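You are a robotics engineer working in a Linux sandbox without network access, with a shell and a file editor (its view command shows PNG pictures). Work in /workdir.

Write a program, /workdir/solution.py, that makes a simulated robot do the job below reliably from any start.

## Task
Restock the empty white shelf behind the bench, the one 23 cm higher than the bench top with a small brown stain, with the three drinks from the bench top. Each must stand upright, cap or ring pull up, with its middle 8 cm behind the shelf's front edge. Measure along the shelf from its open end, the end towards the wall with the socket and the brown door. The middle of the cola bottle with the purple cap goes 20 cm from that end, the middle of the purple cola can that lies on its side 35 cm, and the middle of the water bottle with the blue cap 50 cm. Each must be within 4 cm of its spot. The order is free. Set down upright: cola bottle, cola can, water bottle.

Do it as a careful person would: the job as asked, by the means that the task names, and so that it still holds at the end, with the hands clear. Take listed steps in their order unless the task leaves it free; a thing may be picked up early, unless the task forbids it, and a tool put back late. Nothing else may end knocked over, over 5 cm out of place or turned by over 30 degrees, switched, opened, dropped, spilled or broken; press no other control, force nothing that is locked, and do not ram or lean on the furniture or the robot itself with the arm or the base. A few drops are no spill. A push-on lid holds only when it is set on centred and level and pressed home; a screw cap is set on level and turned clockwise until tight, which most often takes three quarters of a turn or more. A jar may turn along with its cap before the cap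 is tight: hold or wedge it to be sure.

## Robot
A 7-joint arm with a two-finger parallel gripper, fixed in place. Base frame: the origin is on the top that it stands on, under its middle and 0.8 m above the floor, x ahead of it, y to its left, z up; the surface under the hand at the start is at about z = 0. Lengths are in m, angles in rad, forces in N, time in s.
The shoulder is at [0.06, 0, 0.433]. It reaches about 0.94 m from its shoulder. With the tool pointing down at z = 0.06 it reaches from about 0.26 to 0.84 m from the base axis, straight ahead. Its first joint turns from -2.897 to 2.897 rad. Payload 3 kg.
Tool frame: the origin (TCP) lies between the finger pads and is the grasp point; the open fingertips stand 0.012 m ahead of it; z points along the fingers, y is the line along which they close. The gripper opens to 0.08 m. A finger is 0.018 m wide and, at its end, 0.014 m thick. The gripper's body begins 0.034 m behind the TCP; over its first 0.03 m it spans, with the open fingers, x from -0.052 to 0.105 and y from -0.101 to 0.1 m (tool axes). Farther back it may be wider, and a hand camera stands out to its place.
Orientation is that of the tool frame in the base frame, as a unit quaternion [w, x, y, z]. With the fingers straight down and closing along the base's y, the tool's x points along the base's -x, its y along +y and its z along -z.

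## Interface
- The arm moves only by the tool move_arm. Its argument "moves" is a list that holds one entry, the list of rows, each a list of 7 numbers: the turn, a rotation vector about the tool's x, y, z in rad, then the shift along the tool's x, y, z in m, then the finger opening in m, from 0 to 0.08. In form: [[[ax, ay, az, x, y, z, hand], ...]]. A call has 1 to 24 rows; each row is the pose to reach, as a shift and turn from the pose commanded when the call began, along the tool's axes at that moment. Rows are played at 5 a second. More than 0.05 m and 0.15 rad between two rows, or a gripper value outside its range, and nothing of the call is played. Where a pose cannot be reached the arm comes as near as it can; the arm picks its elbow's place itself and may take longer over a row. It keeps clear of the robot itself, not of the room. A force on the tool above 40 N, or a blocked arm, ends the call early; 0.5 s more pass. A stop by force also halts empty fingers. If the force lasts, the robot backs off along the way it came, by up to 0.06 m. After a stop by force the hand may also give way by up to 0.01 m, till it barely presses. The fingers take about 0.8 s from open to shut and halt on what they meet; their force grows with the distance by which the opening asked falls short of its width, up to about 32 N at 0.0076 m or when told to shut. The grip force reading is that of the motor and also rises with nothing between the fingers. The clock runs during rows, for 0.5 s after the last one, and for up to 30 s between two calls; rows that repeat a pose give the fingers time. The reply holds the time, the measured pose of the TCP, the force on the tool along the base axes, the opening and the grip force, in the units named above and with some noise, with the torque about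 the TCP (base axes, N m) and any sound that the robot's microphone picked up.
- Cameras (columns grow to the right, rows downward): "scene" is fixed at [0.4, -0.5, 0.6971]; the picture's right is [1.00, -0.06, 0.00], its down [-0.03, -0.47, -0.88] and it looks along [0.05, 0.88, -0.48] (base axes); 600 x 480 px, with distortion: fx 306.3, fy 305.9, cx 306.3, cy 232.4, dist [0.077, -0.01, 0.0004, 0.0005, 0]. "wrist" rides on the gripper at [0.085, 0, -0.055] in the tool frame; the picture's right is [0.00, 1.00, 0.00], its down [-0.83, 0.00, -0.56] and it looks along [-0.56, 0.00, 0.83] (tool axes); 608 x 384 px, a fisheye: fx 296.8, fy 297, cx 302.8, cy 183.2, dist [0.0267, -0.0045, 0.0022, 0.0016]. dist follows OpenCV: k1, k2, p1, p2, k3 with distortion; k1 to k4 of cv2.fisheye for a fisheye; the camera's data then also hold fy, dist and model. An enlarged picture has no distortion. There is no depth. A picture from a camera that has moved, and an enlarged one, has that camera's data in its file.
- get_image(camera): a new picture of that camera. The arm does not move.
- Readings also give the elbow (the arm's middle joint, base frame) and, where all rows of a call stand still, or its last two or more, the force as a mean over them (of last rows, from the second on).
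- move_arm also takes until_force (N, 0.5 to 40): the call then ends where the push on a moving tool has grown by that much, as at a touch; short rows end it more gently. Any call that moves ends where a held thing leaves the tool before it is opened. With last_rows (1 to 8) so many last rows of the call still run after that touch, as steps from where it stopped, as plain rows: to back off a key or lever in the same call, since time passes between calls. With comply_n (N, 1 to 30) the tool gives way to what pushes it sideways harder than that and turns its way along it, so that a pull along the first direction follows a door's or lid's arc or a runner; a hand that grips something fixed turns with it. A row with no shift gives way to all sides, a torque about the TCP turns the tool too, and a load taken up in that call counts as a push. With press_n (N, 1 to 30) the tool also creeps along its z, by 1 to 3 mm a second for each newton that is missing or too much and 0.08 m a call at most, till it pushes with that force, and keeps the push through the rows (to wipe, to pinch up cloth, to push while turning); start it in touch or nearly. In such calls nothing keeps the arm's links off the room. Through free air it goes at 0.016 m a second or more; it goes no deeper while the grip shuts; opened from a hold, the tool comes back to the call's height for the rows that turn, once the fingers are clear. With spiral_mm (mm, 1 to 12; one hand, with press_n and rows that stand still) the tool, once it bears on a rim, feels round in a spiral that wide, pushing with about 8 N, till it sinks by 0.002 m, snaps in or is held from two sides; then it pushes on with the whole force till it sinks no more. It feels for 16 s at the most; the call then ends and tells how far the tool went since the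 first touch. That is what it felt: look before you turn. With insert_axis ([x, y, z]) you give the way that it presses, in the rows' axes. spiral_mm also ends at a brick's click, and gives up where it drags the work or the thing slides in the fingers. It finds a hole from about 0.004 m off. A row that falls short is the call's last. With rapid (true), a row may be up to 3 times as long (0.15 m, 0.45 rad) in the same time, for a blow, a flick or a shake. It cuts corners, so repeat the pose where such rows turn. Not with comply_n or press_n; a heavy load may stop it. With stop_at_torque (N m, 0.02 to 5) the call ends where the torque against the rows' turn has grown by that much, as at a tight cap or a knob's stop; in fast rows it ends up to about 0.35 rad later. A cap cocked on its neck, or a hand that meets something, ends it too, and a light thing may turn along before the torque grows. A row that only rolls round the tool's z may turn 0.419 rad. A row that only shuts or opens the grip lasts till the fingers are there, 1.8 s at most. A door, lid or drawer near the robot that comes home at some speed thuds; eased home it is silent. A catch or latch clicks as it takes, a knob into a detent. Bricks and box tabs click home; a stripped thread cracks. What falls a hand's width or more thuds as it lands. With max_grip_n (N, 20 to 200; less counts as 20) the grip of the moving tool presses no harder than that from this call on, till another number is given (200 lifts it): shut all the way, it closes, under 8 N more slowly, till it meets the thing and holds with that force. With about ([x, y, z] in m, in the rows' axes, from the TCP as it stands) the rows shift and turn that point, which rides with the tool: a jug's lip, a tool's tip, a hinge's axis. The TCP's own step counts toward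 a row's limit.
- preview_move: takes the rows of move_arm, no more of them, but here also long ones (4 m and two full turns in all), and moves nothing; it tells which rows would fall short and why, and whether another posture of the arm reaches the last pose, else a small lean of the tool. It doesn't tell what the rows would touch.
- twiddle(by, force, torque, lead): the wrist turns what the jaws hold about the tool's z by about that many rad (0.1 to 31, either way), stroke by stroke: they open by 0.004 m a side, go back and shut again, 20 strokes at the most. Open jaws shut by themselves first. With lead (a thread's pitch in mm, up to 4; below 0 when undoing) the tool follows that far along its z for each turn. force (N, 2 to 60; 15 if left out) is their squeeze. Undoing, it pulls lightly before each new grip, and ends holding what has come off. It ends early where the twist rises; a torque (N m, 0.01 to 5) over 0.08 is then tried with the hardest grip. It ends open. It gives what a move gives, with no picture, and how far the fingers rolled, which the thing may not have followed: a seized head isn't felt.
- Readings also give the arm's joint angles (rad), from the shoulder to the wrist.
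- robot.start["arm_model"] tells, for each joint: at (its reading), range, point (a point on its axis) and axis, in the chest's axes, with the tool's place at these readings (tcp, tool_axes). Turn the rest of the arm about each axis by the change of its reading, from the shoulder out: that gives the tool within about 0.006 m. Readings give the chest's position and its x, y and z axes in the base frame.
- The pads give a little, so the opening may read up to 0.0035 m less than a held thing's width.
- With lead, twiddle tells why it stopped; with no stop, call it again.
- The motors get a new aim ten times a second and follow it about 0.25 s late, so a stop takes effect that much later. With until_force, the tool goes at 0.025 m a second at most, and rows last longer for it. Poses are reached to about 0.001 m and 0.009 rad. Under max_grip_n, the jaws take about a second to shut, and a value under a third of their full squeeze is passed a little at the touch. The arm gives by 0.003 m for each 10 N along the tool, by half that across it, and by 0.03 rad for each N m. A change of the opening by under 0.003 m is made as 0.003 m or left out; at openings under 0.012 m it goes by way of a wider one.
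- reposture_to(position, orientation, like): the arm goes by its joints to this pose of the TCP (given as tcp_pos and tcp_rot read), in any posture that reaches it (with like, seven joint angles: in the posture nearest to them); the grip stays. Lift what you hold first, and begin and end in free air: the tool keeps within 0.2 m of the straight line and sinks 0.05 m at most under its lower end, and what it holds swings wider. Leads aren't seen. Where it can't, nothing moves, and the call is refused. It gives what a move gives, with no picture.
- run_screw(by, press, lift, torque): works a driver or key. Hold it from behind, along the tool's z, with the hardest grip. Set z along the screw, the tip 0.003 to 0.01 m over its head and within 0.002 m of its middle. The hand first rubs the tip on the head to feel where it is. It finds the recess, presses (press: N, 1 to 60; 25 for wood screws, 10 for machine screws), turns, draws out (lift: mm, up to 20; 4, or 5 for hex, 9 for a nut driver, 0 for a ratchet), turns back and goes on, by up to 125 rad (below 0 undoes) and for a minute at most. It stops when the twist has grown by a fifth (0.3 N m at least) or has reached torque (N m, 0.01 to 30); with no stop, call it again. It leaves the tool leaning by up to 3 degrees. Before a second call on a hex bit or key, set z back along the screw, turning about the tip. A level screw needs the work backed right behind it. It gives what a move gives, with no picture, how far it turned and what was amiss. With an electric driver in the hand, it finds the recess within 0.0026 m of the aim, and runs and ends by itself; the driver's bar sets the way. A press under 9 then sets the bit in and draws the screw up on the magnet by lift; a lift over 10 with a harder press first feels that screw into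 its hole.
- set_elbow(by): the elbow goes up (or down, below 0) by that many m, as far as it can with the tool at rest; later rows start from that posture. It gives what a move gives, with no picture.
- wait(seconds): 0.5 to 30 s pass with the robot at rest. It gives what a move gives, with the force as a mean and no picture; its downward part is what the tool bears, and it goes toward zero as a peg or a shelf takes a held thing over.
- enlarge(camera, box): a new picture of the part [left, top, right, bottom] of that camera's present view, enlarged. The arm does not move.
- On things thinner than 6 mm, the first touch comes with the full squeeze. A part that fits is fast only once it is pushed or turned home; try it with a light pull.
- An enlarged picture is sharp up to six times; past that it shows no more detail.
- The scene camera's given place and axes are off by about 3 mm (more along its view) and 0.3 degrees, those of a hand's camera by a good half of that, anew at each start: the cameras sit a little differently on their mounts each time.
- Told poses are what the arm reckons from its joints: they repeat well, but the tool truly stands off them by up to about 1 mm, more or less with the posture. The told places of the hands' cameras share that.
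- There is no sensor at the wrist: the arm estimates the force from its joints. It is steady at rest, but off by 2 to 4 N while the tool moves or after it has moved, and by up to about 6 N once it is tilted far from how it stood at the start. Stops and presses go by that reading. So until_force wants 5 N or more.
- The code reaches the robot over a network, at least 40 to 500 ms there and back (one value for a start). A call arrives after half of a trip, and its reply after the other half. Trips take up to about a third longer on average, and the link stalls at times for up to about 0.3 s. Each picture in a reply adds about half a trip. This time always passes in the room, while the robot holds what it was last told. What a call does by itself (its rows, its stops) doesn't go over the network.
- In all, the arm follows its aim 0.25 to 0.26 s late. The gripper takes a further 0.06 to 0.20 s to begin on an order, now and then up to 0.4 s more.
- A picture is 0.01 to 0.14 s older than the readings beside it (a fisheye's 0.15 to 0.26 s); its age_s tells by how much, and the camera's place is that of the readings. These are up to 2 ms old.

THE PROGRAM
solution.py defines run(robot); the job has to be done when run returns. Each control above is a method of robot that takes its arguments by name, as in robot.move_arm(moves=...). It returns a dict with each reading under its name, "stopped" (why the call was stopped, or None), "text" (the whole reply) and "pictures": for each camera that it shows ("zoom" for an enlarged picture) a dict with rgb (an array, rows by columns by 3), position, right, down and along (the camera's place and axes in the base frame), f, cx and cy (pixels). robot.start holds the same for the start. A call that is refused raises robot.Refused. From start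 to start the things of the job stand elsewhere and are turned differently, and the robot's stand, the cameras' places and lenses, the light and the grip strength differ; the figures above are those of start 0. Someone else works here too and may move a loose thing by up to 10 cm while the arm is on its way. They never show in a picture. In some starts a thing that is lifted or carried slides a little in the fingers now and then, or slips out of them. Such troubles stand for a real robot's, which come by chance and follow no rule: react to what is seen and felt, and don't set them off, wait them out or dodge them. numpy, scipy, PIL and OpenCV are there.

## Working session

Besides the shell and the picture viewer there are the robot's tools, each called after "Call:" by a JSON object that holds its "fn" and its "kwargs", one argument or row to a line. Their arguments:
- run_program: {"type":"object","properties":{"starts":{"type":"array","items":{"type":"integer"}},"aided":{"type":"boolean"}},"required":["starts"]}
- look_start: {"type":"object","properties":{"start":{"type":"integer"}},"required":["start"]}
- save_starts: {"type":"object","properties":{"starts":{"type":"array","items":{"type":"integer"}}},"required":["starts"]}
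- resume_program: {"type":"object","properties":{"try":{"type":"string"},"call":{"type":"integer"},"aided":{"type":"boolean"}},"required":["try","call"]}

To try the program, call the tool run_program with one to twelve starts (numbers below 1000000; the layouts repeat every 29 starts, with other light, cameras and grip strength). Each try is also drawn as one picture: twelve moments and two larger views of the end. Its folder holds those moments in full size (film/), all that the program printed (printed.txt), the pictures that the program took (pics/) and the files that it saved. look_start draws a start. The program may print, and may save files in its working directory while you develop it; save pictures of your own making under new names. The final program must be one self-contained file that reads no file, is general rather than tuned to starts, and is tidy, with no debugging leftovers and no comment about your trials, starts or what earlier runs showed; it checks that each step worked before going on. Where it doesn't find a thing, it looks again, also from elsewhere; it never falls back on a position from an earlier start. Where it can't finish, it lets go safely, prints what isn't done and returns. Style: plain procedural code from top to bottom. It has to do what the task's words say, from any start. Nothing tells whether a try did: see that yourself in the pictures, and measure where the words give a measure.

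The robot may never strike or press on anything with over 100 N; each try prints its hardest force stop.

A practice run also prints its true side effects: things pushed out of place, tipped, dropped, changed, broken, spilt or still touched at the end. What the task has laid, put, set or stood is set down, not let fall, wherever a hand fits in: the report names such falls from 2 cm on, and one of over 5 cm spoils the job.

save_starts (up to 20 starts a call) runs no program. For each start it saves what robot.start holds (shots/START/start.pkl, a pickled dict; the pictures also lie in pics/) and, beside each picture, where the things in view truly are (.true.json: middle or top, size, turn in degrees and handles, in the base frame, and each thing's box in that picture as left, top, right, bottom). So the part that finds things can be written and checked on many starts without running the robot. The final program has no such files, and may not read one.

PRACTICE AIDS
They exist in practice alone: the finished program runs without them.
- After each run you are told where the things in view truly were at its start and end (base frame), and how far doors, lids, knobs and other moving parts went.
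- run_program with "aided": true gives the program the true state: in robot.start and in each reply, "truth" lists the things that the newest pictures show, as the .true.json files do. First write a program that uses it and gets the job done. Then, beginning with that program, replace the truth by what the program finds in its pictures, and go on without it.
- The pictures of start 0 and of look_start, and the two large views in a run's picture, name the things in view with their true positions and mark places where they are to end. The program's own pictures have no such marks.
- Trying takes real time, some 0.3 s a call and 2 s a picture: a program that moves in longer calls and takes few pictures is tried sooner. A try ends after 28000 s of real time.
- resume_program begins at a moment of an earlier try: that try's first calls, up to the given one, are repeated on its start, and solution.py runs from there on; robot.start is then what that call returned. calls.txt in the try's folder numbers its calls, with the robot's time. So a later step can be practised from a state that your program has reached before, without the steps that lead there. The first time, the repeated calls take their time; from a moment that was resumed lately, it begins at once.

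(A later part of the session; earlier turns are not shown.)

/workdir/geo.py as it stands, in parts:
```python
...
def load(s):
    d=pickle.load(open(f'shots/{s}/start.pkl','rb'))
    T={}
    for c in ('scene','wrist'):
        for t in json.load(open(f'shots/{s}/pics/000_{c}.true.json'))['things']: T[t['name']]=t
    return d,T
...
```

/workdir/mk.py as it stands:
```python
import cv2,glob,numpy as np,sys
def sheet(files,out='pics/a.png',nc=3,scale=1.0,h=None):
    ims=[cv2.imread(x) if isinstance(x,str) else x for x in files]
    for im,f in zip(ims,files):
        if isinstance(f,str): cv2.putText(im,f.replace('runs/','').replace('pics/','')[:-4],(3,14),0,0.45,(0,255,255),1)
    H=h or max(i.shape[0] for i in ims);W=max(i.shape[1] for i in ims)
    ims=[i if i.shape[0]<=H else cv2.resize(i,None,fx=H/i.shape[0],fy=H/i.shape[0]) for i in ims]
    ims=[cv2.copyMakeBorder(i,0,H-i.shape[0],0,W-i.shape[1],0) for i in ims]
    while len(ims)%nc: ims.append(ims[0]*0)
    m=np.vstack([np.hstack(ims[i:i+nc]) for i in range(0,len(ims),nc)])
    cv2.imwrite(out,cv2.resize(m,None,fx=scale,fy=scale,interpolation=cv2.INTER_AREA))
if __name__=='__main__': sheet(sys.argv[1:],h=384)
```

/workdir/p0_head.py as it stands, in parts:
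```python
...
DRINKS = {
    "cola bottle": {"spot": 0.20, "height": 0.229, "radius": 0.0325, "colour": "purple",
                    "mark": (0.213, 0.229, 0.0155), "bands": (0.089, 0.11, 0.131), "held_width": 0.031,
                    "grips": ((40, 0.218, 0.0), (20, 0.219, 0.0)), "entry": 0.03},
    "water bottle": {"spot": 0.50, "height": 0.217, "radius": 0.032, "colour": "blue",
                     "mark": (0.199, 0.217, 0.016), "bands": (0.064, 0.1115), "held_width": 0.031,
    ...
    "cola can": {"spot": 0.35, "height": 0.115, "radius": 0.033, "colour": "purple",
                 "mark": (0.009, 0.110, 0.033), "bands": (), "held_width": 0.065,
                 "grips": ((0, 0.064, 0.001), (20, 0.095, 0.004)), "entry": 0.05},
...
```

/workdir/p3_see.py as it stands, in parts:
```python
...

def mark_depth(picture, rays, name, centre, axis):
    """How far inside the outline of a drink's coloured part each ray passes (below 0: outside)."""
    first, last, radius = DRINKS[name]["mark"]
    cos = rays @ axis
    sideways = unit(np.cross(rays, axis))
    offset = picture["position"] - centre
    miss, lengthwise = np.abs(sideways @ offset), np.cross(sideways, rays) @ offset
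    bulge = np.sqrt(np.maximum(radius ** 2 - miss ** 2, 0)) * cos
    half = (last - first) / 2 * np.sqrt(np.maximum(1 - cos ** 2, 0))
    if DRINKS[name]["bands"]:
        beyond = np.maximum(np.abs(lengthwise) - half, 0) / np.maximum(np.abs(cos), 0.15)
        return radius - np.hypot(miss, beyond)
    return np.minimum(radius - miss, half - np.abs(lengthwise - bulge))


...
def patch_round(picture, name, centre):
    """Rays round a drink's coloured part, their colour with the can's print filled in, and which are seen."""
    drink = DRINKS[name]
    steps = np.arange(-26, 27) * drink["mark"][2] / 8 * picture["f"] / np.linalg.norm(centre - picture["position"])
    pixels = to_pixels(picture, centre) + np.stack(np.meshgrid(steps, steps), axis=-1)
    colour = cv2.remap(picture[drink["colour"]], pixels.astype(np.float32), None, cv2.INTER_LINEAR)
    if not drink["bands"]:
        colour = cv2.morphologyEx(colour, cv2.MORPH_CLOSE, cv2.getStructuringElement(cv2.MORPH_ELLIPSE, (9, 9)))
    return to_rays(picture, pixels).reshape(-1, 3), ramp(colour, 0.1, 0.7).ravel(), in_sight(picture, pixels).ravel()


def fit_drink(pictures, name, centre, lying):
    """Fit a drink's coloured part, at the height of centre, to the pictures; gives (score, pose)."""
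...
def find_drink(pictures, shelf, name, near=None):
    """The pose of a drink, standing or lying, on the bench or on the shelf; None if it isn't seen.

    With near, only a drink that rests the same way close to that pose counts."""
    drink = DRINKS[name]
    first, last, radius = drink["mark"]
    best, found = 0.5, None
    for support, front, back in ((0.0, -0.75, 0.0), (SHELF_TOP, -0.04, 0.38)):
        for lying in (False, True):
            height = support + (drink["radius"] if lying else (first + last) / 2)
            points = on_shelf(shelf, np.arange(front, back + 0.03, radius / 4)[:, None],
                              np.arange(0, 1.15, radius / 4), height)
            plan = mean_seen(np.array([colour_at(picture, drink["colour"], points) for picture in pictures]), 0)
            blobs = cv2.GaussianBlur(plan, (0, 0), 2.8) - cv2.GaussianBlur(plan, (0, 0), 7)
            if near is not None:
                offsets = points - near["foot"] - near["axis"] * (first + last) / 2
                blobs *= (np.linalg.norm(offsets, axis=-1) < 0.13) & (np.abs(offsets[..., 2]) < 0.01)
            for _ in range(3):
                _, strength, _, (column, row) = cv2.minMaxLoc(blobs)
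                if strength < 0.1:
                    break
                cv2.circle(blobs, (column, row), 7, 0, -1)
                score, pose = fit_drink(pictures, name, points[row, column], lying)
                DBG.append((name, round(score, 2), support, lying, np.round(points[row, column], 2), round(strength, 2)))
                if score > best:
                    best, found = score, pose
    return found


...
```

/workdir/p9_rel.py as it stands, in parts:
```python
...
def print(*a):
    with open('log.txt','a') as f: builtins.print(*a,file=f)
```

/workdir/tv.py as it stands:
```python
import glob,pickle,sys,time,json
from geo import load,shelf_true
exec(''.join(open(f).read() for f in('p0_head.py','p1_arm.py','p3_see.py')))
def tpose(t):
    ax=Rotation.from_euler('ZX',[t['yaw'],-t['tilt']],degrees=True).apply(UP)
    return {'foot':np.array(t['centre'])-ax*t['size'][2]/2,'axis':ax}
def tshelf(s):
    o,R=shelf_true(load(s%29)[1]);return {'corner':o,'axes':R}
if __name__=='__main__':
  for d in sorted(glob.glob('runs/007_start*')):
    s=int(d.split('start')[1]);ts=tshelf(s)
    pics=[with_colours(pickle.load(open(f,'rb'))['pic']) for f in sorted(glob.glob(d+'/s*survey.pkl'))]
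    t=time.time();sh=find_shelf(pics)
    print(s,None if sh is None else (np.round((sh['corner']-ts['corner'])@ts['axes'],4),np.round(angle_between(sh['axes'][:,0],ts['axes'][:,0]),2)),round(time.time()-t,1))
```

View /workdir/pics/a.png

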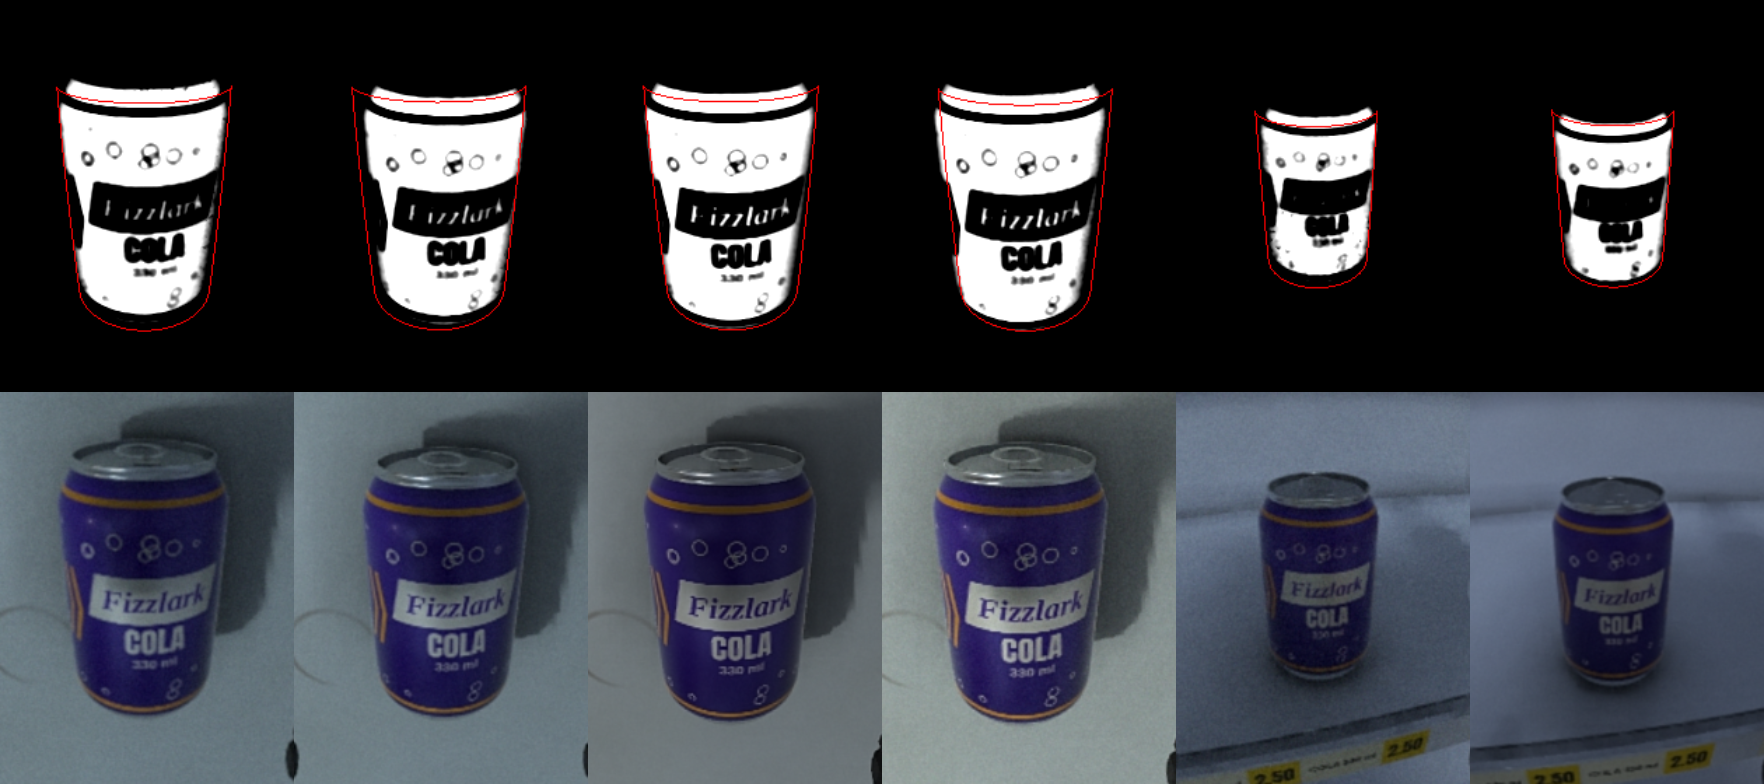

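```bash
cd /workdir && python3 - <<'E'
s=open('p3_see.py').read()
s=s.replace('''                score, pose = fit_drink(pictures, name, points[row, column], lying)
''','''                score, pose = fit_drink(pictures, name, points[row, column], lying)
                if score > 0.3:
                    score, pose = fit_drink(pictures, name, mark_of(name, pose), lying)
''').replace('''offsets = points - near["foot"] - near["axis"] * (first + last) / 2''','''offsets = points - mark_of(name, near)''').replace('''def mark_depth(''','''def mark_of(name, pose):
    return pose["foot"] + pose["axis"] * sum(DRINKS[name]["mark"][:2]) / 2


def mark_depth(''').replace('np.arange(-26, 27)','np.arange(-28, 29)')
open('p3_see.py','w').write(s)
h=open('p0_head.py').read().replace('(0.009, 0.110, 0.033)','(0.014, 0.113, 0.0315)');open('p0_head.py','w').write(h)
E
python3 t8.py 'runs/007_start*'; python3 t7.py 'runs/007_start*' | sed 's/\(\.[0-9][0-9]\)[0-9]\{6,\}/\1/g'
```

```text
runs/007_start13/s10_look.pkl [-0.001   0.0004  0.    ] 0.72 0.65
runs/007_start13/s13_look.pkl [-0.0005  0.0019  0.0017] 0.81 0.33
runs/007_start14/s10_look.pkl [-0.0005 -0.0002 -0.    ] 0.7 0.63
runs/007_start14/s13_look.pkl [-0.0005  0.0006  0.0021] 0.79 0.35
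runs/007_start16/s10_look.pkl [-0.0007  0.0006  0.    ] 0.81 0.46
runs/007_start16/s13_look.pkl [-0.0005  0.0012  0.0033] 0.77 0.34
runs/007_start17/s10_look.pkl [ 0.0003  0.0008 -0.    ] 0.78 0.34
runs/007_start17/s13_look.pkl [-0.0005  0.0008  0.0041] 0.72 0.36
runs/007_start19/s10_look.pkl [-0.0008  0.0011  0.    ] 0.75 0.36
runs/007_start19/s13_look.pkl [-0.0005  0.0015  0.0021] 0.76 0.37
runs/007_start20/s10_look.pkl [ 0.0019 -0.0007 -0.    ] 0.72 0.53
runs/007_start20/s13_look.pkl [-0.0005 -0.0011  0.0066] 0.72 0.32
runs/007_start22/s10_look.pkl [ 0.0018  0.0017 -0.    ] 0.77 0.51
runs/007_start22/s13_look.pkl [-0.0005  0.0016  0.0068] 0.69 0.36
runs/007_start24/s10_look.pkl [-0.0006 -0.0011  0.    ] 0.81 0.37
runs/007_start24/s13_look.pkl [-0.0005 -0.0013  0.003 ] 0.79 0.35
runs/007_start25/s10_look.pkl [-0.0019  0.001   0.    ] 0.75 0.36
runs/007_start25/s13_look.pkl [-0.0005  0.0006 -0.0003] 0.8 0.34
runs/007_start27/s10_look.pkl [ 0.0001  0.0002 -0.    ] 0.81 0.45
runs/007_start27/s13_look.pkl [-0.0005  0.0014  0.0019] 0.78 0.35
runs/007_start33/s10_look.pkl [-0.0014  0.0021 -0.    ] 0.53 0.57
runs/007_start33/s13_look.pkl [-0.0005  0.0032  0.0049] 0.81 0.34
runs/007_start34/s10_look.pkl [-0.0004 -0.0026  0.    ] 0.75 0.36
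runs/007_start34/s13_look.pkl [-0.0005 -0.0025  0.0025] 0.74 0.36
 13 | 0.002  0.0 [0.94, 0.23] 0.3s | 0.002  0.0 [0.93, 0.09] 0.1s | 0.003  2.4 [0.87, 0.87] 0.2s
 14 | 0.002  0.0 [0.93, 0.23] 0.3s | 0.006  0.0 [0.93, 0.0] 0.1s | 0.004  1.1 [0.85, 0.79] 0.3s
 16 | 0.001  0.0 [0.93, 0.57] 0.3s | 0.001  0.0 [0.92, 0.12] 0.2s | 0.002  2.6 [0.82, 0.81] 0.3s
 17 | 0.001  0.0 [0.93, 0.56] 0.3s | 0.001  0.0 [0.93, 0.06] 0.1s | 0.004  1.9 [0.87, 0.87] 0.3s
 19 | 0.002  0.0 [0.93, 0.23] 0.3s | 0.002  0.0 [0.93, 0.07] 0.1s | 0.003  2.4 [0.88, 0.87] 0.2s
 20 | 0.003  0.0 [0.93, 0.24] 0.2s | 0.006  0.0 [0.87, 0.12] 0.2s | 0.005  1.8 [0.68, 0.68] 0.3s
 22 | 0.006  0.0 [0.93, 0.34] 0.3s | 0.005  0.0 [0.93, 0.11] 0.2s | 0.006  2.9 [0.81, 0.81] 0.2s
 24 | 0.003  0.0 [0.93, 0.20] 0.3s | 0.003  0.0 [0.94, 0.02] 0.2s | 0.004  2.8 [0.88, 0.88] 0.3s
 25 | 0.003  0.0 [0.93, 0.66] 0.3s | 0.002  0.0 [0.93, 0.06] 0.1s | 0.003  2.3 [0.79, 0.74] 0.3s
 27 | 0.002  0.0 [0.93, 0.33] 0.3s | 0.002  0.0 [0.92, 0.05] 0.1s | 0.001  1.0 [0.86, 0.79] 0.3s
 33 | 0.002  0.0 [0.94, 0.18] 0.4s | 0.007  0.0 [0.92, 0.08] 0.2s | 0.005  3.5 [0.82, 0.82] 0.3s
 34 | 0.005  0.0 [0.93, 0.10] 0.3s | 0.005  0.0 [0.89, 0.06] 0.2s | 0.007  2.9 [0.83, 0.81] 0.3s
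cola bottle False 12 miss 0 max [0.004 0.    0.87  0.21 ] min [0.   0.   0.83 0.  ]
cola bottle True 12 miss 0 max [0.007 0.    0.87  0.   ] min [0.002 0.    0.87  0.   ]
water bottle False 12 miss 0 max [0.003 0.    0.87  0.   ] min [0.001 0.    0.8   0.   ]
water bottle True 12 miss 3 max [0.004 0.    0.87  0.   ] min [0.001 0.    0.    0.   ]
cola can False 12 miss 0 max [0.003 0.583 0.87  0.87 ] min [0.   0.08 0.87 0.86]
cola can True 12 miss 0 max [0.007 0.    0.87  0.87 ] min [0.001 0.    0.87  0.87 ]
```

```bash
cd /workdir && cat > t6.py <<'E'
from t8 import *
ims=[]
L=[]
for f in sorted(glob.glob('runs/007_start*/s*held.pkl')):
    D=pickle.load(open(f,'rb'));T={t['name']:t for t in D['truth']};n=D['job'];tp=tpose(T[n])
    L.append((n,f,np.round(D['tool'].T@(tp['foot']-D['at']),3),np.round(D['tool'].T@tp['axis'],2),D))
for l in L:
    if l[0]=='cola can' or l[1][14:16] in('13','14','16'): print(l[:4])
c=sorted([l for l in L if l[0]=='cola can'],key=lambda l:l[2][0])
for l in [c[0],c[3],c[-1]]+[l for l in L if l[0]!='cola can'][:3]:
    ims.append(l[4]['pic']['rgb'][...,::-1].copy())
sheet(ims,nc=3)
E
python3 t6.py
```

```text
('water bottle', 'runs/007_start13/s05_held.pkl', array([-0.154, -0.   ,  0.13 ]), array([ 0.77, -0.  , -0.64]))
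('cola bottle', 'runs/007_start13/s08_held.pkl', array([-0.166,  0.   ,  0.139]), array([ 0.76, -0.  , -0.64]))
('cola can', 'runs/007_start13/s12_held.pkl', array([-0.066, -0.   ,  0.001]), array([1., 0., 0.]))
('cola bottle', 'runs/007_start14/s05_held.pkl', array([-0.164,  0.001,  0.139]), array([ 0.77, -0.01, -0.64]))
('water bottle', 'runs/007_start14/s08_held.pkl', array([-0.156, -0.001,  0.13 ]), array([ 0.77, -0.  , -0.64]))
('cola can', 'runs/007_start14/s12_held.pkl', array([-0.061, -0.001,  0.001]), array([1., 0., 0.]))
('water bottle', 'runs/007_start16/s05_held.pkl', array([-0.155,  0.001,  0.131]), array([ 0.77, -0.  , -0.64]))
('cola bottle', 'runs/007_start16/s08_held.pkl', array([-0.165,  0.   ,  0.138]), array([ 0.77, -0.  , -0.64]))
('cola can', 'runs/007_start16/s12_held.pkl', array([-0.066,  0.001,  0.003]), array([ 1.  , -0.01,  0.04]))
('cola can', 'runs/007_start17/s12_held.pkl', array([-0.062, -0.   ,  0.001]), array([1., 0., 0.]))
('cola can', 'runs/007_start19/s12_held.pkl', array([-0.061, -0.001,  0.002]), array([ 1.  ,  0.01, -0.  ]))
('cola can', 'runs/007_start20/s12_held.pkl', array([-0.065, -0.   ,  0.002]), array([ 1.  , -0.  ,  0.04]))
('cola can', 'runs/007_start22/s12_held.pkl', array([-0.061, -0.001,  0.002]), array([1., 0., 0.]))
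('cola can', 'runs/007_start24/s12_held.pkl', array([-0.062,  0.   ,  0.001]), array([ 1.,  0., -0.]))
('cola can', 'runs/007_start25/s12_held.pkl', array([-0.062,  0.   ,  0.001]), array([ 1.,  0., -0.]))
('cola can', 'runs/007_start27/s12_held.pkl', array([-0.068, -0.   ,  0.003]), array([1., 0., 0.]))
('cola can', 'runs/007_start33/s12_held.pkl', array([-0.063, -0.001,  0.001]), array([1., 0., 0.]))
('cola can', 'runs/007_start34/s12_held.pkl', array([-0.068,  0.001,  0.001]), array([1., 0., 0.]))
```

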